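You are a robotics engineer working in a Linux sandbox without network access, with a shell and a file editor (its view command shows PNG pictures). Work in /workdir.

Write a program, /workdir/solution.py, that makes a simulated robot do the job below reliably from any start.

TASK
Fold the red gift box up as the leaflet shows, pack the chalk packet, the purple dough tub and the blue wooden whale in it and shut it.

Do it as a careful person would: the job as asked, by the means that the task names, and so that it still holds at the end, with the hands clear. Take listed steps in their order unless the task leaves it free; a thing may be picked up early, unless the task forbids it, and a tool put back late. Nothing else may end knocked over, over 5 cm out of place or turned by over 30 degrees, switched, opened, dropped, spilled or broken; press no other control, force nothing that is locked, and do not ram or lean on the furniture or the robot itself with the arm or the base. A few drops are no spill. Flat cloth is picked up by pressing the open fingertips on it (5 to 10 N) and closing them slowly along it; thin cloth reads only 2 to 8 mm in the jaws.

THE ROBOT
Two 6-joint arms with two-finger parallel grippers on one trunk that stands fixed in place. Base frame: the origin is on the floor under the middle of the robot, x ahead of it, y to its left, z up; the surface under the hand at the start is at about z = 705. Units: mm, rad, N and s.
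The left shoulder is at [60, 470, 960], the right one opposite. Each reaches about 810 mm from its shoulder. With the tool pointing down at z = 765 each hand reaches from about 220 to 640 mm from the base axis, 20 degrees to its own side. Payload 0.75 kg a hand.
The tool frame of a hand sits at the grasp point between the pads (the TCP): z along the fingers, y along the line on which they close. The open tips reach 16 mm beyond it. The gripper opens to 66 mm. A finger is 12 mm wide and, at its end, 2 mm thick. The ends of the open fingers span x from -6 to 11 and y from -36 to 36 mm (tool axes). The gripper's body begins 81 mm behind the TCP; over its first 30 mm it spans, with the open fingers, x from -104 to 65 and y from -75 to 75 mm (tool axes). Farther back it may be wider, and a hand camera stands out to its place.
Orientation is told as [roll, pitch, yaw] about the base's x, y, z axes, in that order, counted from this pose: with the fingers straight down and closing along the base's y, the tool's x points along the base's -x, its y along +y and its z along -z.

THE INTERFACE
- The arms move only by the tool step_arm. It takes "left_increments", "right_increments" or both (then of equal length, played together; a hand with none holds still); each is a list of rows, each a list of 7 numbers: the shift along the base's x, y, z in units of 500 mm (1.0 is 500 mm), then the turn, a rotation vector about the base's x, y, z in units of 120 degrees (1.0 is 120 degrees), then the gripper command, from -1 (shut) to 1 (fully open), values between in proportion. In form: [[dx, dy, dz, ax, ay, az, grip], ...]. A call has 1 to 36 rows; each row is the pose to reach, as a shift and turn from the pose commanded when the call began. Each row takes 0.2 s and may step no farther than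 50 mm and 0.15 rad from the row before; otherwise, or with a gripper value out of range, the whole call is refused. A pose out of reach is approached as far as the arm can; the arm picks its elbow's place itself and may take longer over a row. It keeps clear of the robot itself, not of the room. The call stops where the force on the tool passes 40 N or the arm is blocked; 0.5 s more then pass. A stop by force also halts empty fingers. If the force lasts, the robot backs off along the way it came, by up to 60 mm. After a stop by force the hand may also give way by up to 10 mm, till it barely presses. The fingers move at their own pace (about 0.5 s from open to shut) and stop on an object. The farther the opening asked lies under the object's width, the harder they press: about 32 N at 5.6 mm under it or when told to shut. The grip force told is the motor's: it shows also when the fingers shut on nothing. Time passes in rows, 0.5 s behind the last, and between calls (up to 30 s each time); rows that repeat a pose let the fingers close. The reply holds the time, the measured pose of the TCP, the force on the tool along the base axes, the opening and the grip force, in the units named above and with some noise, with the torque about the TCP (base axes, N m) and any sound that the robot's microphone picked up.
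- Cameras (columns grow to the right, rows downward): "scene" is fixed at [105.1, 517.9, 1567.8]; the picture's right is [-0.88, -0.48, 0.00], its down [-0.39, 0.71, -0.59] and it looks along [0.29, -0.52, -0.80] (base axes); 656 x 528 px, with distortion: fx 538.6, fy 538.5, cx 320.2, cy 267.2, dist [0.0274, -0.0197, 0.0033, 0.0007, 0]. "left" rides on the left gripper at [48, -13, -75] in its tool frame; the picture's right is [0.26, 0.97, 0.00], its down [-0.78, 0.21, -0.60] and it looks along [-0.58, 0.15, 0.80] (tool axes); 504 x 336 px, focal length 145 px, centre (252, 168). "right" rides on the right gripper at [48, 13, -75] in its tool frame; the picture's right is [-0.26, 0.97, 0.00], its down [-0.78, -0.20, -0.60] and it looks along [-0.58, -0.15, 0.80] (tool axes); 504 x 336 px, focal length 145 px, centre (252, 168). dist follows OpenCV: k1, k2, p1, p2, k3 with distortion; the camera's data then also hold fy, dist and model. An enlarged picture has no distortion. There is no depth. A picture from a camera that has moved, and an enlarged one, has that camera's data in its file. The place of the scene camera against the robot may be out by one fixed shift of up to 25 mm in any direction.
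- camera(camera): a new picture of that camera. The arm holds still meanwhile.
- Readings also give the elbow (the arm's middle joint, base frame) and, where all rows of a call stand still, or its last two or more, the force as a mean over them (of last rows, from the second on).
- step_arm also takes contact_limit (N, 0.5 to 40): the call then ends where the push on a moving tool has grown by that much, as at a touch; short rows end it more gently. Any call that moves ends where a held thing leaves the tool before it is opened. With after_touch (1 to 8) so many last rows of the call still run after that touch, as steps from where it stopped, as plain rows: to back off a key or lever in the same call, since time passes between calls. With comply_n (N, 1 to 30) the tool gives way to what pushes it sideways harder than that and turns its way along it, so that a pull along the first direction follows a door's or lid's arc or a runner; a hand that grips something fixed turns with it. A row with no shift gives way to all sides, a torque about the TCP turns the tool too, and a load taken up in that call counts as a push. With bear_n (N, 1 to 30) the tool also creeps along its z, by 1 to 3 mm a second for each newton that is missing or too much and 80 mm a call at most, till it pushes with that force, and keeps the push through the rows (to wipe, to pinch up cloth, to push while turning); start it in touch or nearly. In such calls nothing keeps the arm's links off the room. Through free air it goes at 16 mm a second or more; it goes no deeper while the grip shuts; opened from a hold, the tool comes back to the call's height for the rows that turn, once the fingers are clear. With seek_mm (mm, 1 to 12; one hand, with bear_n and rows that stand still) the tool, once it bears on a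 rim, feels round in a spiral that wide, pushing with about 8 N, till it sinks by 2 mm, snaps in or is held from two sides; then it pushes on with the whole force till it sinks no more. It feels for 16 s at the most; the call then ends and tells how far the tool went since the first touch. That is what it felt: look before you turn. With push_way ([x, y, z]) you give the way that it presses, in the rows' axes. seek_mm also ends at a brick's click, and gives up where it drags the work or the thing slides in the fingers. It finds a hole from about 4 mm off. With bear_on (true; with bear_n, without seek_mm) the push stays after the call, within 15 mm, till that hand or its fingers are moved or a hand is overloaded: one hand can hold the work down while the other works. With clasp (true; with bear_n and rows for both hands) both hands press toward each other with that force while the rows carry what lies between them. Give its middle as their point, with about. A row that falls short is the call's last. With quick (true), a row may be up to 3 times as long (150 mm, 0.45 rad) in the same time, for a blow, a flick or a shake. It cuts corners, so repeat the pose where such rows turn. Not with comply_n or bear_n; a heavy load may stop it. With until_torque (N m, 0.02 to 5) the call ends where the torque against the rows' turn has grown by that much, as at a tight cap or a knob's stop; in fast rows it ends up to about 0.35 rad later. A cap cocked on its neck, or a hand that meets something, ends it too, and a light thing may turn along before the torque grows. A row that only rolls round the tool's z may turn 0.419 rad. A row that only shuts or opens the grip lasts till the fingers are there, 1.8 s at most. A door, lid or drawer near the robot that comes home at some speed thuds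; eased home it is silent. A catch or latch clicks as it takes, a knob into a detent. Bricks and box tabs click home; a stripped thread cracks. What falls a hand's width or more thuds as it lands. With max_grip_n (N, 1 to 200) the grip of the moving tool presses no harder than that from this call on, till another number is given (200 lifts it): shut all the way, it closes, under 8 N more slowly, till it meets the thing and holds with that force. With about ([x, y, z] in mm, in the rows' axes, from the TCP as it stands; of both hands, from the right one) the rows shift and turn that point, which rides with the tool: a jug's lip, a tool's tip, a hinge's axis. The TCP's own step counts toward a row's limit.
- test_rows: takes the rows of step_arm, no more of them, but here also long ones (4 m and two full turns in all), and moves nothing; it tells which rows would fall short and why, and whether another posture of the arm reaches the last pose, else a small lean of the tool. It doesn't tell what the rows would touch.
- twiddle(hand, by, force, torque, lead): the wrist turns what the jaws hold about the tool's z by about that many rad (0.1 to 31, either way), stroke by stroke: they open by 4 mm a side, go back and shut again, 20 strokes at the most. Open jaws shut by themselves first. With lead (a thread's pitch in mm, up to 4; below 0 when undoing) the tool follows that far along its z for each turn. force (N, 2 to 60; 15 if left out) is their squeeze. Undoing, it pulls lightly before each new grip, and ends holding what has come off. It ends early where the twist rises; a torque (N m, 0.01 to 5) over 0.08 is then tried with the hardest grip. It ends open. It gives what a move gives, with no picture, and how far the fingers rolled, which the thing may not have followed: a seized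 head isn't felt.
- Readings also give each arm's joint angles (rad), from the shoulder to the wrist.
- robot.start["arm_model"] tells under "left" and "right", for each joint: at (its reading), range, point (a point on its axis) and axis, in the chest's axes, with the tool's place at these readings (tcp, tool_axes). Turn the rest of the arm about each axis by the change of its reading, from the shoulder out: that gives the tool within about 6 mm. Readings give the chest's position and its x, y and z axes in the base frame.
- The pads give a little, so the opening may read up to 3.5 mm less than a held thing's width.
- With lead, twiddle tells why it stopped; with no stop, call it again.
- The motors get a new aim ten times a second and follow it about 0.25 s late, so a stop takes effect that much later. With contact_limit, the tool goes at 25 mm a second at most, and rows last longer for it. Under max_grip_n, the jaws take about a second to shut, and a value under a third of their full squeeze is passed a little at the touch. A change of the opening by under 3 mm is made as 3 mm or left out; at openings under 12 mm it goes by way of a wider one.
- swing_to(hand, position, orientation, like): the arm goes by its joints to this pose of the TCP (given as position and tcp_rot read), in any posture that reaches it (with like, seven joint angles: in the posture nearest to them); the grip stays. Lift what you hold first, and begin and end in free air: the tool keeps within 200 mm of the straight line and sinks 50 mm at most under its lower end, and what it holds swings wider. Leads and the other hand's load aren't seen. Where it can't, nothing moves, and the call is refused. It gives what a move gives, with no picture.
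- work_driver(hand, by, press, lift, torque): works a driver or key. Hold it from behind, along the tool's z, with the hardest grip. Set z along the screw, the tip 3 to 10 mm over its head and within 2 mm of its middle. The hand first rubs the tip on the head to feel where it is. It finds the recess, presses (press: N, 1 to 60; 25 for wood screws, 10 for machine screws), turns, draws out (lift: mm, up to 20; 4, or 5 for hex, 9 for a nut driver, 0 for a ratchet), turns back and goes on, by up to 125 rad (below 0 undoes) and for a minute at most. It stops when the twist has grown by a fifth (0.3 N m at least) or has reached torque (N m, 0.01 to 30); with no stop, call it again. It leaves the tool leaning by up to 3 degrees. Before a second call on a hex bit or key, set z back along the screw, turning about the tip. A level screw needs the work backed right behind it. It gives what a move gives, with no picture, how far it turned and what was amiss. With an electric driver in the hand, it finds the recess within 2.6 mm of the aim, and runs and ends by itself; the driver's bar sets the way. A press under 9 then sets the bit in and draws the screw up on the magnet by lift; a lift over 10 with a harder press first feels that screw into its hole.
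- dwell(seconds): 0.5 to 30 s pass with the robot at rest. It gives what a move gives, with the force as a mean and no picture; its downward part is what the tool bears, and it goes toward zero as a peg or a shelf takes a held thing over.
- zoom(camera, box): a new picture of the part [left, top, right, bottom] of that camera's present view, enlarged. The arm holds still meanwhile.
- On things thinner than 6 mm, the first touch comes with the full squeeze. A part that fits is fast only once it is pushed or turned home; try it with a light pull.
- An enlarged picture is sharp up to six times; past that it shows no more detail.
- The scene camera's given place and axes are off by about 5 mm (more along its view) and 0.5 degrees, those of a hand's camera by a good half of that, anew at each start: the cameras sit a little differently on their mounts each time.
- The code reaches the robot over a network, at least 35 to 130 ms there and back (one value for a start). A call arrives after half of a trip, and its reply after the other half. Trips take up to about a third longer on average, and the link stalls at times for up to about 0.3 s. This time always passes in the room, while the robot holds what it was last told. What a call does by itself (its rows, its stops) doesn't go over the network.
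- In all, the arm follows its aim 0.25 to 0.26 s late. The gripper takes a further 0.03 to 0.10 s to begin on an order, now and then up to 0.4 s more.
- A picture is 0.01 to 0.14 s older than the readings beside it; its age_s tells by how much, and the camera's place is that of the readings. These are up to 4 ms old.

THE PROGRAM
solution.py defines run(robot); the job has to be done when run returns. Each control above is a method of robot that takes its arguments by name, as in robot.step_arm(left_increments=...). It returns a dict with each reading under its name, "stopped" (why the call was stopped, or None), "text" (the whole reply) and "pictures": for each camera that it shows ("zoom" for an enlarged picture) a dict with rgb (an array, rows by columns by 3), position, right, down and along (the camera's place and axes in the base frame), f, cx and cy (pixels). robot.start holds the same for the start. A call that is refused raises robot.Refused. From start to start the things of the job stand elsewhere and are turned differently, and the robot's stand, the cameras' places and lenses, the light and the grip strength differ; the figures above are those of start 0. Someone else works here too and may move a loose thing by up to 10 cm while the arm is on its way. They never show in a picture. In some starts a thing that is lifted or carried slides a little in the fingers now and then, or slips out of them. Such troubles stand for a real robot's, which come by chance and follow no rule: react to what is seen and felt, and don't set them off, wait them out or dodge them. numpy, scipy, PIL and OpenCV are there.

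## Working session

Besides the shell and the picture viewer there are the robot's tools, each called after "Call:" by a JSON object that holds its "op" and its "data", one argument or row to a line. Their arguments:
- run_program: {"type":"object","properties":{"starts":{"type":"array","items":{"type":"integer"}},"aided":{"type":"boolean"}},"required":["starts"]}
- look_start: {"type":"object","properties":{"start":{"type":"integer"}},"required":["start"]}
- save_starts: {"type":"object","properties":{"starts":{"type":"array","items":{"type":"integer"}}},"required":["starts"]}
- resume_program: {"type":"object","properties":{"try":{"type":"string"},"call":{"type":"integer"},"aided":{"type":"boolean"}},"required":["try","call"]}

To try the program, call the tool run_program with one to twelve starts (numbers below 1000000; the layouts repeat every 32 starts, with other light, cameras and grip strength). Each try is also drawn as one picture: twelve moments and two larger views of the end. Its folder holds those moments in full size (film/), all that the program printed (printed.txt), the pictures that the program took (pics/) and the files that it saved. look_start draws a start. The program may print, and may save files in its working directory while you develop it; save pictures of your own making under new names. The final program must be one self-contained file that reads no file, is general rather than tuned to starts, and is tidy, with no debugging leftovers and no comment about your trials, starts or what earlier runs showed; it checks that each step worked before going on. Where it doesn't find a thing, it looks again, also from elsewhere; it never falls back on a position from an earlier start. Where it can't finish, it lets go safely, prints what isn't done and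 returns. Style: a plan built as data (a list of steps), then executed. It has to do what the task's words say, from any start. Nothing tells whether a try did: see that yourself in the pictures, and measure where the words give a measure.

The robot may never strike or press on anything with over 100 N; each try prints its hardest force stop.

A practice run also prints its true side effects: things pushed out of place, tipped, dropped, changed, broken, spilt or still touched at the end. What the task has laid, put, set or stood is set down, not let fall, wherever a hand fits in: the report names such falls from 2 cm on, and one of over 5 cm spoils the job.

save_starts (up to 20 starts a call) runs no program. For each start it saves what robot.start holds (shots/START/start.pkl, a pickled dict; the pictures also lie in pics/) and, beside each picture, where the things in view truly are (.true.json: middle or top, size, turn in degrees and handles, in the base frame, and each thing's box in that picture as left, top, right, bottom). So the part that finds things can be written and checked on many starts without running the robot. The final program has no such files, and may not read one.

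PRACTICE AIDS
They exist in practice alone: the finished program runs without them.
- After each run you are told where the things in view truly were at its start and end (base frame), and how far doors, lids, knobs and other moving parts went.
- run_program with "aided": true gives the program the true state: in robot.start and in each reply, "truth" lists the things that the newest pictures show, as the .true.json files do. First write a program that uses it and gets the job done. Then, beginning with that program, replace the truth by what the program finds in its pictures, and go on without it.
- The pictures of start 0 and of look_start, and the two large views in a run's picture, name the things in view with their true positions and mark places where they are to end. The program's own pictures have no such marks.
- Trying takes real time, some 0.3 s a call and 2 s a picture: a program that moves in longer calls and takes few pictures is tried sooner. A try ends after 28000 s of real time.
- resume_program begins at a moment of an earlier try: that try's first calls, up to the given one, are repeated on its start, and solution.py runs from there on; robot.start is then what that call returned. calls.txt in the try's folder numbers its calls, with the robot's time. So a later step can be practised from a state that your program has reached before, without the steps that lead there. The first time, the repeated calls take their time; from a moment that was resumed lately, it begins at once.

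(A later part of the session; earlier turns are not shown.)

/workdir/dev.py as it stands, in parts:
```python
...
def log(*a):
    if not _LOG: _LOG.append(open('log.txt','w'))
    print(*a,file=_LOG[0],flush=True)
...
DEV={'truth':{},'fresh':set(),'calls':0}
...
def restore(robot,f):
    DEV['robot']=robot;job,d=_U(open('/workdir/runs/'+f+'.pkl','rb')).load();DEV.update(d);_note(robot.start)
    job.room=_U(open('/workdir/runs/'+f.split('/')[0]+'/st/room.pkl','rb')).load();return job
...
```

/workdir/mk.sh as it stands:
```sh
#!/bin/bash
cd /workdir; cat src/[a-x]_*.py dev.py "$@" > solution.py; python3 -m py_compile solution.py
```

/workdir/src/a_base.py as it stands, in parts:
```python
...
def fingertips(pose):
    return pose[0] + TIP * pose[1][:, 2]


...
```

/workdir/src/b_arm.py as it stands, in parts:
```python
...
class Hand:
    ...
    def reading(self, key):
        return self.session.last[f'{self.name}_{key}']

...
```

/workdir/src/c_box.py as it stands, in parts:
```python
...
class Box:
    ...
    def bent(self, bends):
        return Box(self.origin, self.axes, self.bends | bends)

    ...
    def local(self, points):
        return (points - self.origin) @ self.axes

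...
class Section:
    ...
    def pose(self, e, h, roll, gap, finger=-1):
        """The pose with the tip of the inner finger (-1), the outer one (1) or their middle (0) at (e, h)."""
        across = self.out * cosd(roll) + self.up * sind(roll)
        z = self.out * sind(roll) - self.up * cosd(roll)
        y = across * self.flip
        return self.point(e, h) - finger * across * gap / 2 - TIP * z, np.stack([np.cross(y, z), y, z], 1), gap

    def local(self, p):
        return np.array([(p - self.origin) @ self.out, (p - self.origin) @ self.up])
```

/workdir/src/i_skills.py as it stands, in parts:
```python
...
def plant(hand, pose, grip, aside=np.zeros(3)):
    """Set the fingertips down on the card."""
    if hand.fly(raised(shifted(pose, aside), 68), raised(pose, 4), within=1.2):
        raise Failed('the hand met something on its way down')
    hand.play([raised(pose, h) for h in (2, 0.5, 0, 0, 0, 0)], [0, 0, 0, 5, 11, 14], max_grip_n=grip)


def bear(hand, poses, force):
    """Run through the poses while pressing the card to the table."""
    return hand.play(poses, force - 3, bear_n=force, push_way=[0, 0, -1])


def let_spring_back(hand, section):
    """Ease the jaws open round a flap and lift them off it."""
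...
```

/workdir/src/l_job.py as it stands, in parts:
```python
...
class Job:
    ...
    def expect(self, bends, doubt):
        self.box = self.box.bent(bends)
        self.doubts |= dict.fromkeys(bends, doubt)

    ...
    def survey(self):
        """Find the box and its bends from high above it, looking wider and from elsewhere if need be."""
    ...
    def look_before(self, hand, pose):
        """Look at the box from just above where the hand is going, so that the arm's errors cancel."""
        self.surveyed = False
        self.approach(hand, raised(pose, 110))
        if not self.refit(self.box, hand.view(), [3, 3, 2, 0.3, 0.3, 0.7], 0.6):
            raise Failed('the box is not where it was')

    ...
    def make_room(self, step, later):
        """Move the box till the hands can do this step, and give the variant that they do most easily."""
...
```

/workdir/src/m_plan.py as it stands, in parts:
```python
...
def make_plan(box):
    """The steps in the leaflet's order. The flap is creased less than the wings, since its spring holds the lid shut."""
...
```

```bash
cd /workdir && cat src/i_skills.py src/m_plan.py src/y_run.py
```

```text
# ---------------------------------------------------------------- the steps of folding

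class Step:
    """A step of the plan. It has several variants; for each, tracks gives the poses of the hands that it needs."""

    variants, tries, moving = (1, -1), 4, ()

    def tracks(self, job, variant):
        return {job.left: self.poses(job.box, variant)}

    def eases(self, job, places, which):
        """How easy each variant would be with the box at these places."""
        return np.array([places.ease(self.tracks(job, variant), which, self.moving) for variant in self.variants])

    def will_do(self, job):
        """Whether the work can go on although the last try has not quite got there."""
        return False


class Bend(Step):
    """A step that is done once a panel is seen to stay at its goal."""

    def __init__(self, panel, goal, slack=10):
        self.panel, self.goal, self.slack = panel, goal, slack
        self.name = f'fold the {panel}'

    def bend(self, box):
        return box.bends[self.panel] + (box.bends['inner wall'] if self.panel == 'wall top' else 0)

    def done(self, job):
        return self.bend(job.box) >= self.goal

    def will_do(self, job):
        return self.bend(job.box) >= self.goal - self.slack


def plant(hand, pose, grip, aside=np.zeros(3)):
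    """Set the fingertips down on the card."""
    if hand.fly(raised(shifted(pose, aside), 68), raised(pose, 4), within=1.2):
        raise Failed('the hand met something on its way down')
    hand.play([raised(pose, h) for h in (2, 0.5, 0, 0, 0, 0)], [0, 0, 0, 5, 11, 14], max_grip_n=grip)


def bear(hand, poses, force):
    """Run through the poses while pressing the card to the table."""
    return hand.play(poses, force - 3, bear_n=force, push_way=[0, 0, -1])


def let_spring_back(hand, section):
    """Ease the jaws open round a flap and lift them off it."""
    p, r = hand.pose()
    roll = math.degrees(math.asin(section.flip * r[2, 1]))
    e, h = section.local(fingertips((p, r)) - r[:, 1] * section.flip * hand.gap / 2)
    gaps = np.linspace(hand.gap, OPEN, 2 + int((OPEN - hand.gap) / 9))
    rolls = np.linspace(roll, max(roll - 15, 15), len(gaps))
    hand.play([jaws(section.pose(e, h + 3, *at), told) for *at, told in
               zip([roll, roll, *rolls, rolls[-1]], [gaps[0], gaps[0], *gaps, OPEN], [hand.goal[2]] * 3 + [*gaps])])
    hand.move(raised(hand.goal, 65))


class Crease(Bend):
    """One finger pins the card beside a crease while the other lifts the flap, a little farther with each stroke."""

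    tries = 7

    def __init__(self, panel, goal, flap, most, inmost, push, slack=10, hold=30):
        super().__init__(panel, goal, slack)
        self.flap, self.most, self.inmost, self.push, self.hold = flap, most, inmost, push, hold

    def course(self, box):
        return self.flap.course(max(0.0, self.bend(box)) + (self.panel == 'front wall'), self.most, self.inmost)

    def poses(self, box, flip):
        """A flap that lies low is caught by the friction on its edge alone, so the box is dragged by it to press harder."""
        section, (anchor, course) = box.section(self.panel, flip), self.course(box)
        first = course[0][0]
        roll, drag = SQUARE - 0.7 * (first < 5), 12 * (first < 15)
        gap = self.flap.jaw_gap(first, SQUARE, anchor)
        closing = np.linspace(OPEN, gap, 3 + int(max(0, OPEN - gap) / 8))
        poses = [jaws(section.pose(anchor, CARD, roll, max(gap, told)), told) for told in closing]
        poses += [jaws(section.pose(anchor - share * drag, CARD, roll, gap), gap - 8 - 2 * share * drag) for share in (0.2, 0.4, 0.6)]
        for bend, roll in course[1:] + course[-1:] * 2:
            gap, share = max(CARD, self.flap.jaw_gap(bend, roll, anchor)), min(1, 0.6 + (bend - first) / 60)
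            under = 8 + 1.4 * drag * np.clip((45 - bend) / 15, 0, 1)
            poses.append(jaws(section.pose(anchor - share * drag, CARD, roll, gap), max(0, gap - under)))
        return poses

    def perform(self, job, flip):
        hand = job.left
        job.look_before(hand, self.poses(job.box, flip)[0])
        section, poses, course = job.box.section(self.panel, flip), self.poses(job.box, flip), self.course(job.box)[1]
        first, peak = course[0][0], course[-1][0]
        plant(hand, poses[0], 13 if first < 15 else 11 if peak > 120 else 8, 14 * section.out)
        bear(hand, poses, self.push)
        if peak > 120:
            job.session.call('dwell', seconds=self.hold)
        let_spring_back(hand, section)
        rest = max(first, set_after(peak))
        if self.panel == 'wall top':
            job.expect({'wall top': rest / 2, 'inner wall': rest / 2}, 10)
        else:
            job.expect({self.panel: rest}, 15)
            job.expect({ear: job.box.bends[ear] for ear in offspring(self.panel)[1:] if 'ear' in ear}, 8)


class FirmRoot(Bend):
    """The outer finger slides under the inner wall up to the narrow wall top, and pinches that upright."""

    def poses(self, box, flip):
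        section, (r, t) = box.section('wall top', flip), box.frames()['inner wall']
        anchor = section.local(r @ (0, -185, 0) + t)[0] - OPEN + 3.5
        gap = 8.3 - anchor
        under = zip([SQUARE, SQUARE, 0, 4, 8, 10, 10, 8, 5, 2, 0, *[SQUARE] * 3], [OPEN, OPEN, *np.linspace(62, gap, 10), gap, gap])
        over = zip([SQUARE, SQUARE, *np.linspace(0, 44, 14), 44, 44], gap - np.r_[0, 0, np.linspace(1, 9, 14), 9, 9])
        return ([section.pose(anchor, CARD, *at) for at in under]
                + [jaws(section.pose(anchor, CARD, roll, gap), max(0, gap - 8)) for roll, gap in over])

    def perform(self, job, flip):
        hand = job.left
        job.look_before(hand, self.poses(job.box, flip)[0])
        section, poses = job.box.section('wall top', flip), self.poses(job.box, flip)
        plant(hand, poses[0], 14, 14 * section.out)
        bear(hand, poses, 28)
        let_spring_back(hand, section)
        job.expect({'wall top': 65}, 20)
        job.expect({'inner wall': job.box.bends['inner wall']}, 6)


class SweepEar(Bend):
    """Turn an ear inward, round a finger that stands in the corner."""

    grip, push, hold, back_to, rest = 8, 14, 0.5, 7, 72

    def poses(self, box, flip):
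        return ear_poses(box, self.panel, flip)

    def stroke(self, hand, poses):
        return hand.path([poses[0], poses[0], *poses, (None, None, poses[-1][2] - 4), (None,)], swivel=0.08)

    def perform(self, job, flip):
        hand, side = job.left, PANELS[self.panel][0]
        job.look_before(hand, self.poses(job.box, flip)[0])
        poses = self.poses(job.box, flip)
        plant(hand, poses[0], self.grip)
        bear(hand, self.stroke(hand, poses), self.push)
        job.session.call('dwell', seconds=self.hold)
        off = hand.pose()[0] - poses[-1][0] + 4 * Z
        hand.move((poses[-1][0] + off,), (None,), *[shifted(pose, off) for pose in poses[:self.back_to - 1:-1]], swivel=0.12)
        hand.move(raised(hand.goal, 70))
        job.expect({self.panel: self.rest}, 20)
        job.expect({side: job.box.bends[side]}, 7)


class TuckEar(SweepEar):
    """Draw a back ear on past square, so that the back wall will rise behind it."""

    grip, push, hold, back_to, rest = 30, 16, 30, 2, 92

    def poses(self, box, flip):
        return tuck_poses(box, self.panel, flip)

    def stroke(self, hand, poses):
        return poses[:1] * 2 + poses + poses[-1:] * 2


FRONT_HOME = {name: 89.5 for name in PANELS if name.endswith(('side', 'front ear', 'front wall', 'wall top', 'inner wall'))}


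class RollIn(Step):
    """Draw the front wall up by its inner wall, roll that over the ears, and squeeze it till its tabs stand over their slots."""

    name = 'roll the front wall over the ears'
    # The inner fingertip's e and h, the roll and the gap.
    OVER = [(0, 73, 20, 66), (-18, 63, -20, 66), (-24, 60, -22, 46), (-49, 57, -22, 46), (-54.4, 52.4, -21, 45),
            (-61.3, 42, -12, 42), (-57.4, 30, -3, 38)]
    AGAIN = [(-54, 90, 0, 66), (-54, 70, 0, 66), (-54, 25, 0, 66)]
    UNDER = [(-54, 19, 0, 36), (-49, 11, 0, 30), (-44, 6, 0, 24), (-40, 5, 0, 18)]

    def poses(self, box, flip):
        section, (r, t) = box.section('front wall', flip), box.frames()['inner wall']
        e, h = section.local(r @ (0, -185, 0) + t)
        hook = [(e + 23.7, h + 19.3, 30, 66), (e + 17.7, h + 3.3, 30, 66), (e + 11.7, h - 5.7, 30, 66)]
        return [section.pose(*at) for at in (self.AGAIN if e < -15 and h < 55 else hook + self.OVER) + self.UNDER]

    def done(self, job):
        return job.box.bends['front wall'] > 80 and job.box.bends['wall top'] + job.box.bends['inner wall'] > 165

    def perform(self, job, flip):
        hand = job.left
        job.look_before(hand, job.box.section('front wall', flip).pose(-30, 20, 0, OPEN))
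        section, poses = job.box.section('front wall', flip), self.poses(job.box, flip)
        hand.fly(raised(poses[0], 20), poses[0], poses[1], within=1.5)
        job.session.clicks = 0
        for index, pose in enumerate(poses[2:], 2):
            hand.move(pose, step=4 if index < len(poses) - len(self.UNDER) else 2, swivel=0.05, max_grip_n=200)
        hand.move((None, None, 0), (None,), (None,))
        for roll in (8, 0, 10, -4, 0):
            hand.move(jaws(section.pose(-36, 4, roll, 10), 0), (None,), step=2, swivel=0.05)
            if roll == 0 and hand.gap < 10.5:
                break
        home = hand.gap < 10.5
        hand.move((None, None, 30), (None,), (None,), (None,))
        hand.move(raised(hand.goal, 75))
        job.box = job.box.placed(*job.box.at(0, 27)[:2], job.box.yaw)
        job.expect({name: 89 for name in PANELS if name.endswith(('side', 'front ear'))}, 2)
        if job.session.clicks >= 2:
            job.lock(FRONT_HOME)
        elif home:
            job.expect({'front wall': 90, 'wall top': 78, 'inner wall': 101}, 3)
        else:
            job.expect({'front wall': 85, 'wall top': 73, 'inner wall': 56}, 8)


class ClickTabs(Step):
    """Press on top of the front wall till its two tabs click into the floor."""

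    name, tries, ALONG = 'click the tabs of the front wall home', 3, (0, 50, -50)

    def __init__(self):
        self.presses, self.height = 0, np.inf

    def poses(self, box, flip):
        section = box.section('front wall', flip, self.ALONG[self.presses % 3])
        return [section.pose(-4, h, 0, 0, 0) for h in (72, 60, 58, 56, 55, 55, 55)]

    def done(self, job):
        return job.session.clicks >= 2

    def will_do(self, job):
        return self.height < 59 and job.box.bends['front wall'] > 82

    def perform(self, job, flip):
        hand = job.left
        job.look_before(hand, raised(self.poses(job.box, flip)[0], -60))
        poses = self.poses(job.box, flip)
        hand.fly(poses[0], poses[0], poses[1], within=1.5)
        hand.play(poses[2:], [0, 0, 4, 8, 10], max_grip_n=200)
        for force in (15, 28):
            hand.play([hand.goal] * 8, 10, bear_n=force, push_way=[0, 0, -1])
        self.presses, self.height = self.presses + 1, fingertips(hand.pose())[2] - job.box.origin[2]
        hand.move(raised(poses[0], 10))
        job.lock(FRONT_HOME)


def lid_point(wall, lid, far):
    """(e, h) from the back crease of a point on the outside of the lid, this far from its own crease."""
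    return (np.array([0, CARD / 2]) + 51 * toward(wall)[:2] + far * toward(wall + lid)[:2]
            + CARD / 2 * toward(wall + lid - 90)[:2])


class RaiseLid(Bend):
    """One hand tips the box by its front wall, so that the other can get under the lid and stand it up."""

    variants = [(holder, flip, lean, slide) for holder, leans, slides in (('left', (0,), (0, 60, 120)), ('right', (-35, 0, 35), (0,)))
                for flip in (1, -1) for lean in leans for slide in slides]
    # The box's tilt, the share of its slide toward the lifting hand, and that hand's e and h.
    COURSE = np.array([(20, 0, 215, 68), (20, 0, 160, 68), (8, 0, 158, 70), (-4, 0, *lid_point(23, 12, 118)),
                       (-6, 0.15, *lid_point(35, 19, 118)), (-6, 0.45, *lid_point(50, 28, 118)),
                       (-6, 0.75, *lid_point(63, 37, 118)), (-6, 1, *lid_point(76, 45, 118))])

    def hold(self, box, variant, tilt, share):
        _, flip, lean, slide = variant
        front = box.section('front wall', flip)
        pose = leaned(front.pose(-3.4, 14, 0, 0, 0), front.point(-3.4, 14), turn(front.out, lean))
        return shifted(leaned(pose, front.point(1.5, 0), turn(box.axes[:, 0], tilt)), -front.out * share * slide)

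    def tracks(self, job, variant):
        holder, lifter = (job.left, job.right)[::1 if variant[0] == 'left' else -1]
        back = job.box.section('back wall')
        axes = tool(heading(back.out) + 180, heading(back.out), 62)
        rows = between_rows(self.COURSE, 6)
        return {holder: [self.hold(job.box, variant, 0, 0)] + [self.hold(job.box, variant, *row[:2]) for row in rows],
                lifter: [(back.point(e + share * variant[3], h) - TIP * axes[:, 2], axes, 40)
                         for _, share, e, h in [(0, 0, 228, 68), *rows]]}

    def perform(self, job, variant):
        holder, lifter = self.tracks(job, variant)
        job.park(lifter)
        job.look_before(holder, self.hold(job.box, variant, 0, 0))
        holding, lifting = self.tracks(job, variant).values()
        job.take_wall(holder, holding[0], 25)
        back = job.box.axes[:, 1]
        job.approach(lifter, raised(shifted(lifting[0], 10 * back), 50))
        lifter.fly(lifting[0], within=3)
        holder.play([self.hold(job.box, variant, tilt, 0) for tilt in (*np.linspace(0, 20, 8), 20)])
        if not play_together({holder: holding[1:] + holding[-1:], lifter: lifting[1:] + lifting[-1:]}):
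            job.session.call('dwell', seconds=30)
            lifter.play(lifting[:18:-2])
        lifter.move(shifted(lifter.goal, 80 * back))
        holder.move(self.hold(job.box, variant, 0, 1))
        job.leave_wall(holder)
        job.box = job.box.placed(*job.box.at(0, variant[3])[:2], job.box.yaw)
        job.expect({'back wall': 45}, 15)
        job.expect({'lid': 13}, 5)
        job.park(job.right)

# ---------------------------------------------------------------- the plan

def make_plan(box):
    """The steps in the leaflet's order. The flap is creased less than the wings, since its spring holds the lid shut."""
    sides = ('right', 'left') if box.axes[0, 0] > 0 else ('left', 'right')
    side, wing = Flap(51.5), Flap(43)
    return [
        *[Crease(f'{name} side', 72, side, most=160, inmost=-34, push=21) for name in sides],
        *[SweepEar(f'{name} {end} ear', 58) for end in ('front', 'back') for name in sides],
        Crease('wall top', 25, Flap(50.5, 6.8), most=80, inmost=-56, push=24),
        FirmRoot('wall top', 72),
        Crease('front wall', 37, Flap(58), most=92, inmost=-23, push=24),
        *[Crease(f'{name} side', 79, side, most=97, inmost=-30, push=22) for name in sides],
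        RollIn(),
        ClickTabs(),
        *[Crease(f'{name} lid wing', 90, wing, most=160, inmost=-30, push=21, slack=4) for name in sides],
        Crease('lid flap', 60, wing, most=130, inmost=-30, push=21, slack=6, hold=0.5),
        *[TuckEar(f'{name} back ear', 86, slack=4) for name in sides],
        RaiseLid('back wall', 30),
        Pack(CHALK, (-34, 0), 90),
        Pack(TUB, (34, 39), 90),
        Pack(WHALE, (33, -19), 0),
        Shut(),
    ]


def run(robot):
    job, to_do = Job(robot), None
    try:
        job.look_round()
        to_do = make_plan(job.box)
        while to_do:
            job.carry_out(to_do[0], to_do[1:])
            to_do.pop(0)
        print('The box is folded, packed and shut.')
    except Failed as why:
        print(f'Stopped, since {why}. Not done:', ', '.join(step.name for step in to_do) if to_do else 'the whole job')
    try:
        job.let_go()
        job.park(job.left)
    except Failed as why:
        print(f'The hands could not be taken clear, since {why}.')
```

```bash
cd /workdir && cat src/l_job.py src/h_place.py
```

```text
# ---------------------------------------------------------------- the job

class Job:
    """The two hands, and what is known of the box, the presents and the room."""

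    def __init__(self, robot):
        self.session = Session(robot)
        self.left, self.right = Hand(self.session, 'left'), Hand(self.session, 'right')
        self.box = self.room = None
        self.doubts = {}        # how far each bend may be off (degrees)
        self.places = {}        # where each present was last seen, and its yaw
        self.surveyed = False   # whether the box has been seen whole since it was last touched

    # ---- getting about

    @property
    def safe_height(self):
        return max(TABLE + 50, self.box.top if self.box else 0) + 45

    def over(self, hand, pose):
        return hand.arm.pulled_in(raised(pose, max(0, self.safe_height - fingertips(pose)[2])))

    def approach(self, hand, pose):
        """Bring an empty hand to a pose from above."""
        if fingertips(hand.pose())[2] < self.safe_height - 10:
            hand.move(self.over(hand, hand.goal))
        if hand.gap < OPEN - 2:
            hand.move((None, None, OPEN), (None,), (None,), max_grip_n=200)
        hand.swing(self.over(hand, pose))
        if fingertips(pose)[2] < self.safe_height and hand.fly(hand.arm.pulled_in(pose)):
            raise Failed('the hand met something on its way down')

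    def park(self, hand):
        spot = np.array([330, 1.1 * hand.arm.shoulder[1], TABLE + 320])
        if np.linalg.norm(hand.pose()[0] - spot) > 40:
            self.approach(hand, (spot, DOWN))

    def make_way_for(self, hand):
        self.park(self.right if hand is self.left else self.left)

    def look_at(self, hand, point, yaws, distance, least_lean=0):
        self.approach(hand, lookout(hand, point, yaws, distance, least_lean))

    # ---- keeping track of the box

    def expect(self, bends, doubt):
        self.box = self.box.bent(bends)
        self.doubts |= dict.fromkeys(bends, doubt)

    def lock(self, bends):
        """Take note of creases that can no longer move."""
        self.box = self.box.bent(bends)
        self.doubts = {name: doubt for name, doubt in self.doubts.items() if name not in bends}

    def refit(self, box, cam, spread, least_share):
        """Fit the box to a picture, and keep the result if enough of its edges bear it out."""
        box, covariance, share = fit_box(box, cam, spread, self.doubts)
        if share > least_share:
            self.box = box
            left = np.maximum(2.5, 1.5 * np.sqrt(np.diag(covariance)[6:]))
            self.doubts = {name: min(doubt, new, 8) for (name, doubt), new in zip(self.doubts.items(), left)}
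        return share > least_share

    def survey(self):
        """Find the box and its bends from high above it, looking wider and from elsewhere if need be."""
        fresh, yaws = [name for name, doubt in self.doubts.items() if doubt > 10], np.array([0, 180])
        for reach, turned, distance in ((40, 0, 420), (160, 0, 460), (260, 70, 460), (260, -70, 460)):
            cam = self.overview(reach, turned + yaws, distance)
            box = locate_box(self.box, cam, reach, self.box.yaw + np.arange(-reach / 4, reach / 4 + 1, 5))[0]
            for name in fresh:
                box = fit_box(box, cam, [4, 4, 1, 0.2, 0.2, 1.5], {other: 3 for other in self.doubts if other != name})[0]
                box = box.bent({name: scan_bend(box, cam, name, self.doubts[name])})
            if self.refit(box, cam, [4, 4, 2, 0.3, 0.3, 1.5], 0.8 - reach / 1500):
                break
        else:
            raise Failed('the box is not to be seen')
        if any(self.doubts[name] > 5 for name in fresh):
            self.refit(self.box, self.overview(40, yaws + 60, 330), [4, 4, 2, 0.3, 0.3, 1.5], 0.7)
        self.box, self.surveyed = self.box.placed(*self.box.origin[:2], self.box.yaw), True

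    def overview(self, reach, yaws, distance):
        corners = np.vstack(self.box.corners())
        middle = (corners.min(0) + corners.max(0)) / 2
        self.look_at(self.left, middle, self.box.yaw + yaws, distance)
        return self.left.view(corners + reach * np.sign(corners - middle) * (1, 1, 0))

    def look_before(self, hand, pose):
        """Look at the box from just above where the hand is going, so that the arm's errors cancel."""
        self.surveyed = False
        self.approach(hand, raised(pose, 110))
        if not self.refit(self.box, hand.view(), [3, 3, 2, 0.3, 0.3, 0.7], 0.6):
            raise Failed('the box is not where it was')

    # ---- keeping track of the presents

    def on_ground(self, place):
        """The point of the box's floor, the tray's floor or the table under a place."""
        return np.r_[place[:2], TABLE + (CARD if self.box.holds(place) else TRAY_FLOOR * self.room.in_tray(place))]

    def find(self, present):
        """Look for a present where it was last, then farther round, then in the box and in the tray."""
        last = self.places[present.name][0]
        for point, reach, yaws in ((last, 110, (0, 180)), (last, 220, (90, -90)), (self.box.origin, 220, (45, -135)),
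                                   (self.room.tray[0], 260, (45, -135))):
            hand, point = self.left if point[1] > 0 else self.right, self.on_ground(point)
            self.make_way_for(hand)
            self.look_at(hand, point, yaws, 200 + reach)
            cam = hand.view(point + block(*[(-reach - 40, reach + 40)] * 2, 0, 0))
            seen = present.find(cam, point, reach, self.room.is_open)
            if seen:
                self.places[present.name] = self.on_ground(seen[0]), seen[1]
                return
        raise Failed(f'the {present.name} is not to be seen')

    # ---- moving the box

    def take_wall(self, hand, pose, force):
        if hand.fly(jaws(shifted(pose, -55 * pose[1][:, 2]), 38), jaws(pose, 38), within=1.5):
            raise Failed('the hand met something on its way down')
        hand.move((None, None, 0), (None,), (None,), max_grip_n=force)
        if not 1 < hand.gap < 14:
            raise Failed('the hand has missed the wall')

    def leave_wall(self, hand):
        hand.move((None, None, 34), (None,), (None,))
        hand.move(shifted(hand.goal, -60 * hand.goal[1][:, 2]))

    def handles(self, box):
        """Poses by which the box can be moved: holding a side that stands, or else pressing on its floor."""
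        sides = [name for name in ('left side', 'right side') if box.bends[name] > 60]
        if not sides:
            return [Section(box.at(0, y), box.axes[:, axis], Z, flip).pose(0, CARD, 0, OPEN, 0)
                    for y, axis in ((40, 0), (40, 1)) for flip in (1, -1)]
        return [box.section(name, flip).pose(*(26 * toward(box.bends[name])[:2]), box.bends[name] - 90, 0, 0)
                for name in sides for flip in (1, -1)]

    def move_box(self, route):
        """Slide the box along the route, as far as one hold can take it."""
        hand = self.left
        tracks = list(zip(*[self.handles(self.box.placed(*place)) for place in route]))

        def range_of(index):
            eases = [float(ease_of(hand, self.room, *stacked(tracks[index][:n + 1]))) for n in range(len(route))]
            clear = self.box.distance(on_hand(BODY, *tracks[index][0][:2])).min() > 5
            return clear, sum(ease > 0.2 for ease in eases), eases[-1] if eases[-1] > 0.2 else eases[0]

        index = max(range(len(tracks)), key=range_of)
        count = max(2, range_of(index)[1])
        self.look_before(hand, tracks[index][0])
        first = self.handles(self.box)[index]
        track = [shifted(pose, first[0] - tracks[index][0][0]) for pose in tracks[index][:count]]
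        if first[2] == OPEN:
            plant(hand, first, 8)
            bear(hand, hand.path([first, *track, track[-1]], step=8), 12)
            hand.move(raised(jaws(hand.pose(), OPEN), 40))
        else:
            self.take_wall(hand, first, 20)
            hand.move(*[raised(pose, 1) for pose in track], (None,), step=12, swivel=0.06)
            self.leave_wall(hand)
        moved = self.box.placed(*route[count - 1])
        self.places |= {name: (moved.at(*self.box.local(place)), yaw + moved.yaw - self.box.yaw)
                        for name, (place, yaw) in self.places.items() if self.box.holds(place)}
        self.box = moved

    def make_room(self, step, later):
        """Move the box till the hands can do this step, and give the variant that they do most easily."""
        for moves in range(6):
            places = Places(self.box, self.room, False)
            eases = step.eases(self, places, [places.here])[:, 0]
            if max(eases) > 0.7 - 0.12 * moves:
                break
            handles = self.handles(self.box)
            route = find_route(self.box, self.room, [{self.left: [pose]} for pose in handles], handles[0][2] < OPEN,
                               [partial(other.eases, self) for other in (step, *later[:7])])
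            if len(route) < 2:
                break
            self.move_box(route)
            self.survey()
        if max(eases) < 0.05:
            raise Failed('there is no place where the hands can do it')
        return step.variants[int(np.argmax(eases))]

    # ---- getting to know the place

    def calibrate(self, hand, first, point, box, trust):
        pictures = [first]
        for pose in calibration_poses(hand.arm, point):
            if self.room is None or self.room.clearance(on_hand(np.vstack([FINGERS, BODY]), *pose)).min() > 15:
                hand.fly(pose)
                pictures.append(hand.picture())
        box, agreeing = calibrate(hand.arm, pictures, box, trust)
        hand.goal = (*hand.pose(), OPEN)
        return box, agreeing, pictures

    def find_blank(self):
        """Find the flat blank, and learn the left arm's errors from it. Gives the pictures taken."""
        for x, y, yaw in ((400, 280, 0), (400, 280, 180), (380, 100, 90), (380, 480, -90)):
            point = np.array([x, y, TABLE])
            self.look_at(self.left, point, (yaw,), 460)
            first = self.left.picture()
            box, cover = locate_box(Box(point, np.eye(3)), self.left.arm.camera(first), 280, np.arange(0, 360, 6))
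            if cover > 0.4:
                point = np.clip(box.origin, (350, 250, 0), (450, 400, TABLE))
                box, agreeing, pictures = self.calibrate(self.left, first, point, box, 40)
                if agreeing >= 4:
                    self.box = box
                    return pictures
        raise Failed('the flat box is not to be seen')

    def find_presents(self):
        """Find the tray and what lies in it. Gives the tray and the pictures taken."""
        hand, pictures, point = self.right, [], np.array([420, -150, TABLE + TRAY_FLOOR])
        for yaw, reach in ((90, 260), (90, 200), (-90, 260), (0, 260), (180, 260)):
            self.look_at(hand, point, (yaw,), 440)
            pictures.append(hand.picture(point + block((-reach, reach), (-reach, reach), 0, 0)))
            cam = hand.arm.camera(pictures[-1])
            tub = TUB.find(cam, point, reach)
            if tub and np.linalg.norm(tub[0] - point) < 40:
                found = {present: present.find(cam, tub[0], 125) for present in (CHALK, TUB, WHALE)}
                if all(found.values()):
                    self.places = {present.name: place for present, place in found.items()}
                    return find_tray(cam, tub[0]), pictures
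            point = tub[0] if tub else point
        raise Failed('the presents are not to be seen')

    def look_round(self):
        self.park(self.right)
        pictures = self.find_blank()
        for y, yaw in ((420, 0), (130, 0), (480, -90)):
            self.look_at(self.left, np.array([520, y, TABLE]), (yaw,), 440)
            pictures.append(self.left.picture())
        cams = [self.left.arm.camera(picture) for picture in pictures]
        self.survey()
        self.park(self.left)
        end = min((self.box.at(0, y) for y in (-110, 230)), key=lambda point: point[1])
        self.look_at(self.right, end, (90, -90), 420)
        pictures = self.calibrate(self.right, self.right.picture(), end, self.box, 5)[2]
        tray, more = self.find_presents()
        self.room = Room(cams + [self.right.arm.camera(picture) for picture in pictures + more], self.box, tray)
        self.park(self.right)

    # ---- working through the plan

    def let_go(self):
        """Open both hands and lift them clear."""
        for hand in (self.left, self.right):
            if fingertips(hand.pose())[2] < self.safe_height - 10:
                if hand.gap > 25 and hand.squeeze > 4:
                    hand.touch(fingertips(hand.pose())[2] - TABLE)
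                hand.move(jaws(hand.pose(), min(OPEN, hand.gap + 20)), (None,), (None,), max_grip_n=200)
                hand.move(self.over(hand, hand.goal))
        self.park(self.right)

    def carry_out(self, step, later):
        """Try a step till it is seen to be done."""
        tries, mishaps = 0, 0
        while True:
            if not self.surveyed:
                self.survey()
            if step.done(self) or tries >= step.tries and step.will_do(self):
                return
            if tries >= step.tries:
                raise Failed('it has not worked in several tries')
            try:
                variant = self.make_room(step, later)
                self.surveyed = False
                step.perform(self, variant)
                tries += 1
            except Failed:
                mishaps, self.surveyed = mishaps + 1, False
                if mishaps > 4:
                    raise
                self.let_go()

# ---------------------------------------------------------------- where the box must stand for a step

def both_sides(points):
    return np.array([(x, side * y, z) for x, y, z in points for side in (1, -1)], float)


# Points on the outside of an open hand, in tool axes.
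FINGERS = both_sides([(2, 36, 16), (15, 55, -30), (-15, 55, -30)])
BODY = both_sides([(0, 62, -55), (18, 76, -72), (-18, 76, -72), (0, 76, -98), (0, 30, -72), (64, 28, -71), (64, 28, -93),
                   (-75, 24, -95), (-115, 24, -95), (-115, 24, -135), (35, 35, -200), (-35, 35, -200)])


def on_hand(points, p, r):
    return p[..., None, :] + points @ np.swapaxes(r, -1, -2)


def stacked(poses):
    return np.array([pose[0] for pose in poses]), np.array([pose[1] for pose in poses])


def ease_of(hand, room, p, r):
    """How easily a hand follows paths that run along the last axis: 0 is at the limit of its reach or room, 1 is at ease."""
    on_table = np.where(p[..., 2] < TABLE + 30, p[..., 0] - room.front, np.inf).min(-1)
    clear = room.clearance(on_hand(np.vstack([FINGERS, BODY]), p, r)).min((-1, -2))
    return np.min([hand.arm.margins(p, r) / 0.2, clear / 25, on_table / 20], 0)


class Places:
    """A grid of places (x, y, yaw) to which the box could be moved, with the one where it stands."""

    STRIDE = np.array([20, 20, 15])

    def __init__(self, box, room, may_turn):
        self.box, self.room = box, room
        here = np.array([*box.origin[:2], box.yaw])
        low = np.minimum(np.ceil(((230, -60) - here[:2]) / self.STRIDE[:2]), 0).astype(int)
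        high = np.maximum(((600, 620) - here[:2]) // self.STRIDE[:2], 0).astype(int)
        grid = np.mgrid[low[0]:high[0] + 1, low[1]:high[1] + 1, :24 if may_turn else 1]
        self.shape = grid.shape[1:]
        self.all = here + grid.reshape(3, -1).T * self.STRIDE
        self.here = np.ravel_multi_index((*-low, 0), self.shape)
        self.turns = Rotation.from_euler('z', self.all[:, 2:] - box.yaw, degrees=True).as_matrix()

    def carried(self, points, which):
        """Where points that go with the box would be at these places."""
        origins = np.c_[self.all[which, :2], np.full(len(which), self.box.origin[2])]
        return (points - self.box.origin) @ np.swapaxes(self.turns[which], 1, 2) + origins[:, None]

    def ease(self, tracks, which, moving=()):
        """How easily the hands follow their tracks, which go with the box, at these places."""
        eases = []
        for hand, poses in tracks.items():
            p, r = stacked(poses[:-1:max(1, len(poses) // 5)] + poses[-1:])
            eases.append(np.minimum(ease_of(hand, self.room, self.carried(p, which), self.turns[which, None] @ r),
                                    self.box.distance(on_hand(BODY, p, r), moving).min() / 8))
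        return np.min(eases, 0)

    def crowding(self):
        """How badly the box comes up against other things, or hangs over the table's edge, at each place."""
        which, frames = np.arange(len(self.all)), self.box.frames()
        outline = np.vstack([SAMPLES[name][0][::9] @ frames[name][0].T + frames[name][1] for name in PANELS])
        middles = self.carried(np.array([self.box.origin, self.box.at(0, 90)]), which)
        corners = self.carried(self.box.corners(['floor'])[0], which)
        return (np.maximum(0, 18 - self.room.clearance(self.carried(outline, which))).sum(1) / 10
                + np.maximum(0, self.room.front + 85 - middles[..., 0].min(1)) / 3
                + np.maximum(0, self.room.front + 10 - corners[..., 0].min(1)) / 12)

    def costs(self, toll):
        """The cost of the cheapest way to each place, given the toll for passing each."""
        lengths = np.linalg.norm(np.mgrid[-1:2, -1:2, -1:2], axis=0)
        cost = np.full(self.shape, np.inf)
        cost.flat[self.here] = 0
        for _ in range(60):
            fenced = np.pad(cost, ((1, 1), (1, 1), (0, 0)), constant_values=np.inf)
            nearest = grey_erosion(fenced, structure=-lengths, mode='wrap')[1:-1, 1:-1]
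            cost = np.minimum(cost, nearest + toll.reshape(self.shape))
        return cost.ravel()

    def route(self, cost, to):
        """The cheapest way from here to a place, as a list of places."""
        route = [to]
        while route[0] != self.here:
            apart = self.all - self.all[route[0]]
            apart = np.c_[apart[:, :2], wrap(apart[:, 2])] / self.STRIDE
            near = np.flatnonzero((np.abs(apart).max(1) < 1.5) & (cost < cost[route[0]]))
            route.insert(0, near[np.argmin(cost[near] + np.linalg.norm(apart[near], axis=1))])
        return route


def find_route(box, room, handles, may_turn, wants):
    """A way for the box to a place that suits the first of the wants, and those after it too if possible.

    The handles are the ways to take hold of it; each want rates places."""
    places = Places(box, room, may_turn)
    crowding = places.crowding()
    toll = np.where(crowding < crowding[places.here] + 10, crowding, np.inf)
    which = np.flatnonzero(np.isfinite(toll))
    held = np.max([places.ease(tracks, which) for tracks in handles], 0)
    toll[which] += np.where(held > min(0.3, held[which == places.here][0] - 0.1), 3 * np.maximum(0, 1 - held), np.inf)
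    cost = places.costs(toll)
    which = np.flatnonzero(np.isfinite(cost))
    worth, lasting = -cost[which] / 60 - crowding[which] / 4, 1.0
    for index, want in enumerate(wants):
        ease = want(places, which).max(0)
        if index == 0:
            worth += 12 * np.minimum(ease, 0.6) + 3 * np.minimum(ease, 1.3)
        else:
            lasting = np.minimum(lasting, np.clip(ease - 0.4, 0, 0.8))
            worth += 0.5 * lasting
        keep = np.argsort(-worth)[:500]
        which, worth, lasting = which[keep], worth[keep], np.broadcast_to(lasting, ease.shape)[keep]
    return places.all[places.route(cost, which[0])]
```

```bash
cd /workdir && cat brief.sh show.sh last.sh r.py full.py; ls runs | tail -12; ./brief.sh 079 2>&1 | cut -c1-260 | head -60
```

```text
#!/bin/bash
# brief.sh RUN [from] : one line a step, with the panel's estimate/truth after each look
python3 - "$@" <<'P'
import sys,glob,re
for d in sorted(glob.glob('/workdir/runs/%s*'%sys.argv[1])):
    print('####',d.split('/')[-1]);out=[];key=None;first=int(sys.argv[2]) if len(sys.argv)>2 else 0;on=first==0
    for l in open(d+'/log.txt'):
        l=re.sub(r' +',' ',l.strip())
        m=re.match(r'== mark (\d+) (\d+) (.*) t(\d+)',l)
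        if m:
            on=int(m[2])>=first;name=m[3].replace('fold the ','');key=''.join(w[0] for w in name.split());keys=[key]+(['iw'] if key=='wt' else [])
            if m[3].startswith('roll') or m[3].startswith('click'): keys=['fw','wt','iw']
            if on: out.append('\n%s@%s %s:'%(m[2],m[1],key[:5]))
        elif not on or key is None:
            if on and ('FAIL' in l or 'REJ' in l): out.append(l[:60])
        elif re.match(r'[Sl] \d',l):
            t=l.split();v=[x.split('=')[1] if len(keys)==1 else x for x in t if x.split('=')[0] in keys]
            if 'REJECT' in l: out.append('REJ'+t[0]+t[2])
            elif t[0]=='S': out.append(','.join(v) or '.')
            if 'TILT' in l: out.append('TILT')
        elif l.startswith('try'): out.append('|'+re.sub(r'try (.*) ease (\S+).*',r'e\2',l))
        elif l.startswith('move'): out.append('>'+','.join(re.findall(r'-?\d+',l.split('] [')[1])[:3]))
        elif l.startswith('call'):
            out.append('~' if 'left the tool' in l else '['+re.sub(r'call (\d+) \w+ (None )?',r'\1 ',l).replace('passed its limit at ','')[:70]+']')
        elif l.startswith('f '): out.append('f' if 'None' not in l.split('(')[0] else 'f-')
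        elif l.startswith('carry'): out.append(' '.join(l.split()[1:6]))
        elif l.startswith('== mark'): out.append('\n'+l[8:])
        elif 'None' not in l: out.append('{'+l[:170]+'}')
    print(' '.join(out).replace(' \n','\n').strip())
    p=[l for l in open(d+'/printed.txt').read().splitlines() if l.strip()]
    if p: print('PRINTED',p[-3:])
P
#!/bin/bash
# show.sh RUN [first-line-pattern] : condensed log
for d in /workdir/runs/$1*; do echo "#### $(basename $d)"; sed 's/  */ /g; s/\[ /[/g; s/ \]/]/g; s/\.0,/,/g; s/\.0\]/]/g; s/== mark/=/' $d/log.txt | sed -n "/${2:-.}/,\$p" | cut -c1-${3:-200} | tr '\n' '|' | sed 's/|=/\n=/g'; echo; grep -v '^$' $d/printed.txt | tail -4 | cut -c1-200; done
#!/bin/bash
R=$(ls -d /workdir/runs/* | tail -1); cat $R/log.txt | sed 's/  */ /g; s/\[ /[/g; s/ \]/]/g; s/\.0,/,/g; s/\.0\]/]/g' | sed -E "s/ (${3:-zzz})=[-0-9~]+//g" | cut -c1-${1:-260}; echo $R; ls $R/pics/*.png | tail -${2:-16} | xargs -n1 basename | sed 's/.png//' | tr '\n' ' '
def run(robot):
    j=restore(robot,'075_start29/st/686')
    work(j,19)
def run(robot):
    begin(robot);j=Job(robot)
    try: j.look_round()
    except Failed as e: log('FAILED',e);return
    work(j)
    j.let_go();j.park(j.left)
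073_start29
074_start29
075_start29
076_start29
077_start29
078_start29
079_start10
079_start13
079_start21
079_start27
079_start4
079_start6
#### 079_start10
0@67 ls: |e1.6 3/3 |e2.0 7/7 |e1.9 7/9 11/9 >331,385,-152 . |e1.7 11/10 |e1.3 [140 row 30 40 N] 27/24 25/24 >346,382,-148 . |e0.8 ~ 39/47 |e1.0 89/87
1@189 rs: >387,396,197 . |e0.6 19/20 |e1.1 40/40 |e1.0 ~ 87/87
2@245 lfe: >337,392,-169 . >338,391,191 . |e1.7 69/74
3@287 rfe: >382,383,174 . >381,383,174 . |e1.7 REJS0.16 40/43 42/43 |e1.1 69/65
4@351 lbe: |e2.0 74/75
5@367 rbe: >399,363,179 . |e1.9 77/77
6@398 wt: |e1.1 ~ wt=4/?,iw=5/? |e1.3 REJl0.57 {MISHAP 415 the box is not where it was} wt=4/?,iw=5/? |e1.3 REJl0.54 {MISHAP 421 the box is not where it was} wt=3/?,iw=5/? |e1.3 REJl0.54 {MISHAP 427 the box is not where it was} wt=4/?,iw=5/? |e1.2 ~ wt=13/?,iw
7@442 wt: |e1.4 REJl0.52 {MISHAP 445 the box is not where it was} wt=8/?,iw=13/? |e1.4 REJl0.54 {MISHAP 451 the box is not where it was} wt=8/?,iw=14/? |e1.4 REJl0.55 {MISHAP 457 the box is not where it was} wt=5/?,iw=12/? |e1.3 REJl0.49 {MISHAP 463 the box is
#### 079_start13
0@71 ls: >488,493,168 . |e0.7 0/0 >480,515,169 . |e1.1 1/0 |e1.0 3/2 |e1.1 6/6 |e1.1 11/12 |e1.1 REJS0.75 22/24 21/24 |e0.8 ~ REJS0.77 38/40 {FAILED it has not worked in several tries} {ls=40 @444,495,707 y170 t0}
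#### 079_start21
0@65 ls: |e0.8 5/4 |e0.9 7/6 |e1.2 10/8 |e1.4 8/8 |e1.4 10/9 |e1.3 10/9 |e1.1 10/10 {FAILED it has not worked in several tries} {ls=10 @396,397,707 y-177 t0}
#### 079_start27
0@65 ls: >431,339,-179 . >423,333,-178 . |e0.8 5/4 |e1.0 13/13 |e1.2 [127 row 30 40 N] 26/28 25/28 |e0.9 78/82
1@149 rs: >435,343,-177 . |e1.9 ~ 15/18 |e1.7 36/39 |e1.0 87/87
2@203 lfe: >426,340,-178 . |e1.5 73/76
3@234 rfe: |e2.4 ~ 77/76
4@251 lbe: |e2.1 74/74
5@267 rbe: >412,342,179 . |e1.2 76/78
6@295 wt: |e2.9 ~ wt=4/?,iw=5/? |e2.8 ~ wt=11/-1,iw=15/?
7@324 wt: |e1.6 REJl0.57 {MISHAP 327 the box is not where it was} wt=9/?,iw=15/? |e1.5 REJl0.55 {MISHAP 333 the box is not where it was} wt=7/?,iw=16/? |e1.5 wt=63/?,iw=12/40 wt=63/?,iw=12/40
8@353 fw: |e2.7 13/? |e2.0 28/? |e2.1 50/?
9@396 ls: |e1.6 83/82
10@411 rs:
11@411 rtfwo: |e0.9 [423 row 4 51 N] ~ wt=77/70,iw=101/108
12@437 cttot: |e3.7 [450 ['heard: thud']] REJS0.50 fw=90/46,wt=90/44,iw=90/60 |e3.4 [462 row 5 45 N] REJS0.65 iw=90/59 |e3.5 REJS0.67 iw=90/56
13@489 llw: >409,433,-176 REJS0.66 REJS0.66 . |e1.4 [518 row 27 40 N] REJS0.65 REJS0.67 16/21 REJS0.59 |e1.7 REJS0.60 REJS0.60 84/87 |e1.1 REJS0.57 99/95
14@571 rlw: >418,443,-178 REJS0.72 . |e1.7 ~ REJS0.77 39/25 |e0.7 REJS0.69 94/94 100/94
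15@628 lf: |e1.8 REJS0.60 15/? 13/? |e1.9 ~ REJS0.61 16/? 16/43 |e2.1 REJS0.65 REJS0.67 81/?
16@689 lbe: |e2.6 55/68 |e1.9 REJS0.75 72/84 |e1.5 71/85 |e1.3 73/85 {FAILED it has not worked in several tries} {iw=56 lbe=85 llw=95 ls=69 rbe=76 rfe=76 rlw=94 rs=82 @495,470,706 y-171 t0}
#### 079_start4
0@65 rs: >493,504,-17 . |e1.0 3/2 |e1.1 6/5 |e1.4 8/7 |e1.5 11/9 |e1.5 12/10 |e1.5 30/29 30/29 |e0.9 84/83
1@177 ls: |e0.9 12/14 . |e1.4 32/36 |e0.9 86/86
2@223 rfe: |e1.7 73/72 73/72
3@242 lfe: |e2.4 ~ 79/78
4@259 rbe: |e1.1 74/74
5@275 lbe: |e2.4 79/79
6@291 wt: |e2.2 wt=1/?,iw=3/? |e2.2 ~ wt=7/?,iw=8/? |e1.9 ~ wt=21/?,iw=24/?
7@332 wt: |e1.7 wt=63/?,iw=10/43 wt=63/?
8@349 fw: |e2.0 12/0 11/0 |e1.4 -5/-0 |e1.6 14/-0 13/-0 |e0.9 14/0 14/0 |e0.7 14/-0 14/-0 >463,528,181 . |e2.5 12/? |e2.2 ~ ~ 25/? {FAILED it has not worked in several tries} {iw=43 lbe=78 lfe=78 ls=75 rbe=73 rfe=72 rs=70 wt=30 @465,514,707 y-179 t0}
#### 079_start6
0@65 ls: |e1.1 3/2 |e1.1 5/5 |e1.3 8/8 |e1.3 8/8 |e1.4 9/8 |e1.5 ~ 23/23 21/23 |e1.4 33/37 34/37 {FAILED it has not worked in several tries} {ls=37 @449,355,707 y-165 t0}
```

```bash
cd /workdir && cat > x_stroke.py <<'E'
def probe(j,section,b0,tag):
    hand=j.left;p,r=hand.pose();tip=fingertips((p,r));y=r[:,1]*section.flip
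    b=np.array(DEV['truth']['box']['centre']);de=(b-b0)@section.out
    i=section.local(tip-y*hand.gap/2)-(de,0);o=section.local(tip+y*hand.gap/2)-(de,0)
    F=np.array(hand.reading('ft_force'))
    log(tag,'bend %.0f'%DEV['truth'][DEV['panel']]['now'],'roll %.1f'%np.degrees(np.arcsin(y[2])),'gap %.1f/%.1f'%(hand.gap,hand.goal[2]),'sq %.1f'%hand.squeeze,'box %.0f'%de,'in',i,'out',o,'F %.0f %.0f'%(F@section.out,F[2]),'tilt %.0f'%DEV['truth']['box']['tilt'])
E
cat > r.py <<'E'
def run(robot):
    j=restore(robot,'079_start21/st/65')
    step=make_plan(j.box)[0];DEV['panel']=step.panel;hand=j.left
    for k in (6,8,10,12,14,17,20,24):
        if not j.surveyed: j.survey()
        flip=j.make_room(step,[])
        j.look_before(hand, step.poses(j.box, flip)[0])
        j.box=j.box.bent({step.panel:DEV['truth'][step.panel]['now']})
        section, poses, course = j.box.section(step.panel, flip), step.poses(j.box, flip), step.course(j.box)[1]
        plant(hand, poses[0], 13, 14 * section.out)
        b0=np.array(DEV['truth']['box']['centre'])
        probe(j,section,b0,'planted')
        bear(hand, poses[:k], 21)
        c=course[min(len(course)-1,max(0,k-(len(poses)-len(course)-1)))]
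        probe(j,section,b0,'k%d/%d plan %.0f,%.0f'%(k,len(poses),*c))
        let_spring_back(hand, section);j.surveyed=False
        j.expect({step.panel:DEV['truth'][step.panel]['now']},3)
E
./mk.sh x_stroke.py r.py
```

```text
(no output)
```

Call:
{"op": "resume_program", "data": {
  "try": "079_start21",
  "call": 65,
  "aided": true
}}

```text
start 21: the program ran to its end; ended at 263 s after 106 calls; force stops 0; side effects: none; picture: runs/080_start21/film.png
truly, at the start (base frame, mm): red gift box middle [464.0, 389.0, 706.0], turned 176.0 degrees; chalk packet middle [569.0, -102.0, 720.0], turned -81.0 degrees; red gift box inside top [464.0, 388.0, 708.0], turned 176.0 degrees; purple dough tub middle [484.0, -118.0, 725.0], turned -86.0 degrees; blue wooden whale middle [400.0, -109.0, 720.0], turned -94.0 degrees; tray of presents middle [483.0, -108.0, 712.0], turned -86.0 degrees; red gift box lid middle [451.0, 191.0, 706.0], turned to 0.0 degrees (shut 90.0, open 0.0); red gift box right lid wing middle [344.0, 195.0, 706.0], turned to 0.0 degrees (shut 90.0, open 0.0); red gift box back wall middle [457.0, 287.0, 706.0], turned to -0.0 degrees (shut 90.0, open 0.0); red gift box lid flap middle [444.0, 98.0, 706.0], turned to 0.0 degrees (shut 90.0, open 0.0); red gift box right back ear middle [341.0, 296.0, 706.0], turned to 0.0 degrees (shut 90.0, open 0.0); red gift box left lid wing middle [557.0, 180.0, 706.0], turned to 0.0 degrees (shut 90.0, open 0.0); red gift box left back ear middle [574.0, 280.0, 706.0], turned to 0.0 degrees (shut 90.0, open 0.0); red gift box right side middle [348.0, 397.0, 706.0], turned to 0.0 degrees (shut 90.0, open 0.0); middle birch drawer middle [481.0, -178.0, 591.0], slid to 0.0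 (shut 0.0, open 304.0); blue cylinder block middle [708.0, -93.0, 724.0], turned -73.0 degrees
truly, at the end (base frame, mm): red gift box middle [404.0, 385.0, 707.0], turned -179.0 degrees; chalk packet middle [569.0, -102.0, 720.0], turned -81.0 degrees; red gift box inside top [404.0, 383.0, 708.0], turned -179.0 degrees; purple dough tub middle [484.0, -118.0, 725.0], turned -86.0 degrees; blue wooden whale middle [400.0, -109.0, 720.0], turned -94.0 degrees; red gift box left side middle [521.0, 386.0, 711.0], turned to 10.4 degrees (shut 90.0, open 0.0); red gift box left back ear middle [522.0, 285.0, 711.0], turned to 0.1 degrees (shut 90.0, open 0.0); red gift box left front ear middle [519.0, 489.0, 711.0], turned to 0.2 degrees (shut 90.0, open 0.0); red gift box back wall middle [405.0, 283.0, 707.0], turned to -0.0 degrees (shut 90.0, open 0.0); red gift box front wall middle [403.0, 487.0, 707.0], turned to 0.1 degrees (shut 90.0, open 0.0); red gift box wall top middle [402.0, 516.0, 707.0], turned to -0.1 degrees (shut 90.0, open 0.0); red gift box left lid wing middle [513.0, 184.0, 707.0], turned to 0.1 degrees (shut 90.0, open 0.0); red gift box inner wall middle [402.0, 544.0, 707.0], turned to 0.0 degrees (shut 90.0, open 0.0); red gift box lid middle [407.0, 186.0, 707.0], turned to -0.0 degrees (shut 90.0, open 0.0); red gift box right side middle [287.0, 383.0, 707.0], turned to 0.3 degrees (shut 90.0, open 0.0); left birch drawer middle [481.0, 244.0, 591.0], slid to 0.0 (shut 0.0, open 304.0)
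truly, parts that move: red gift box lid turns from 90 (shut) to 0 (open) degrees: 0 at the start, -0.1 to 0 on the way, -0 at the end; red gift box right lid wing turns from 90 (shut) to 0 (open) degrees: 0 at the start, 0 to 0 on the way, 0 at the end; red gift box back wall turns from 90 (shut) to 0 (open) degrees: -0 at the start, -0 to 0.1 on the way, -0 at the end; red gift box lid flap turns from 90 (shut) to 0 (open) degrees: 0 at the start, 0 to 0 on the way, 0 at the end; red gift box right back ear turns from 90 (shut) to 0 (open) degrees: 0 at the start, 0 to 0.2 on the way, 0.2 at the end; red gift box left lid wing turns from 90 (shut) to 0 (open) degrees: 0 at the start, 0 to 0.2 on the way, 0.1 at the end; red gift box left back ear turns from 90 (shut) to 0 (open) degrees: 0 at the start, 0 to 0.2 on the way, 0.1 at the end; red gift box right side turns from 90 (shut) to 0 (open) degrees: 0 at the start, 0 to 0.3 on the way, 0.3 at the end
```

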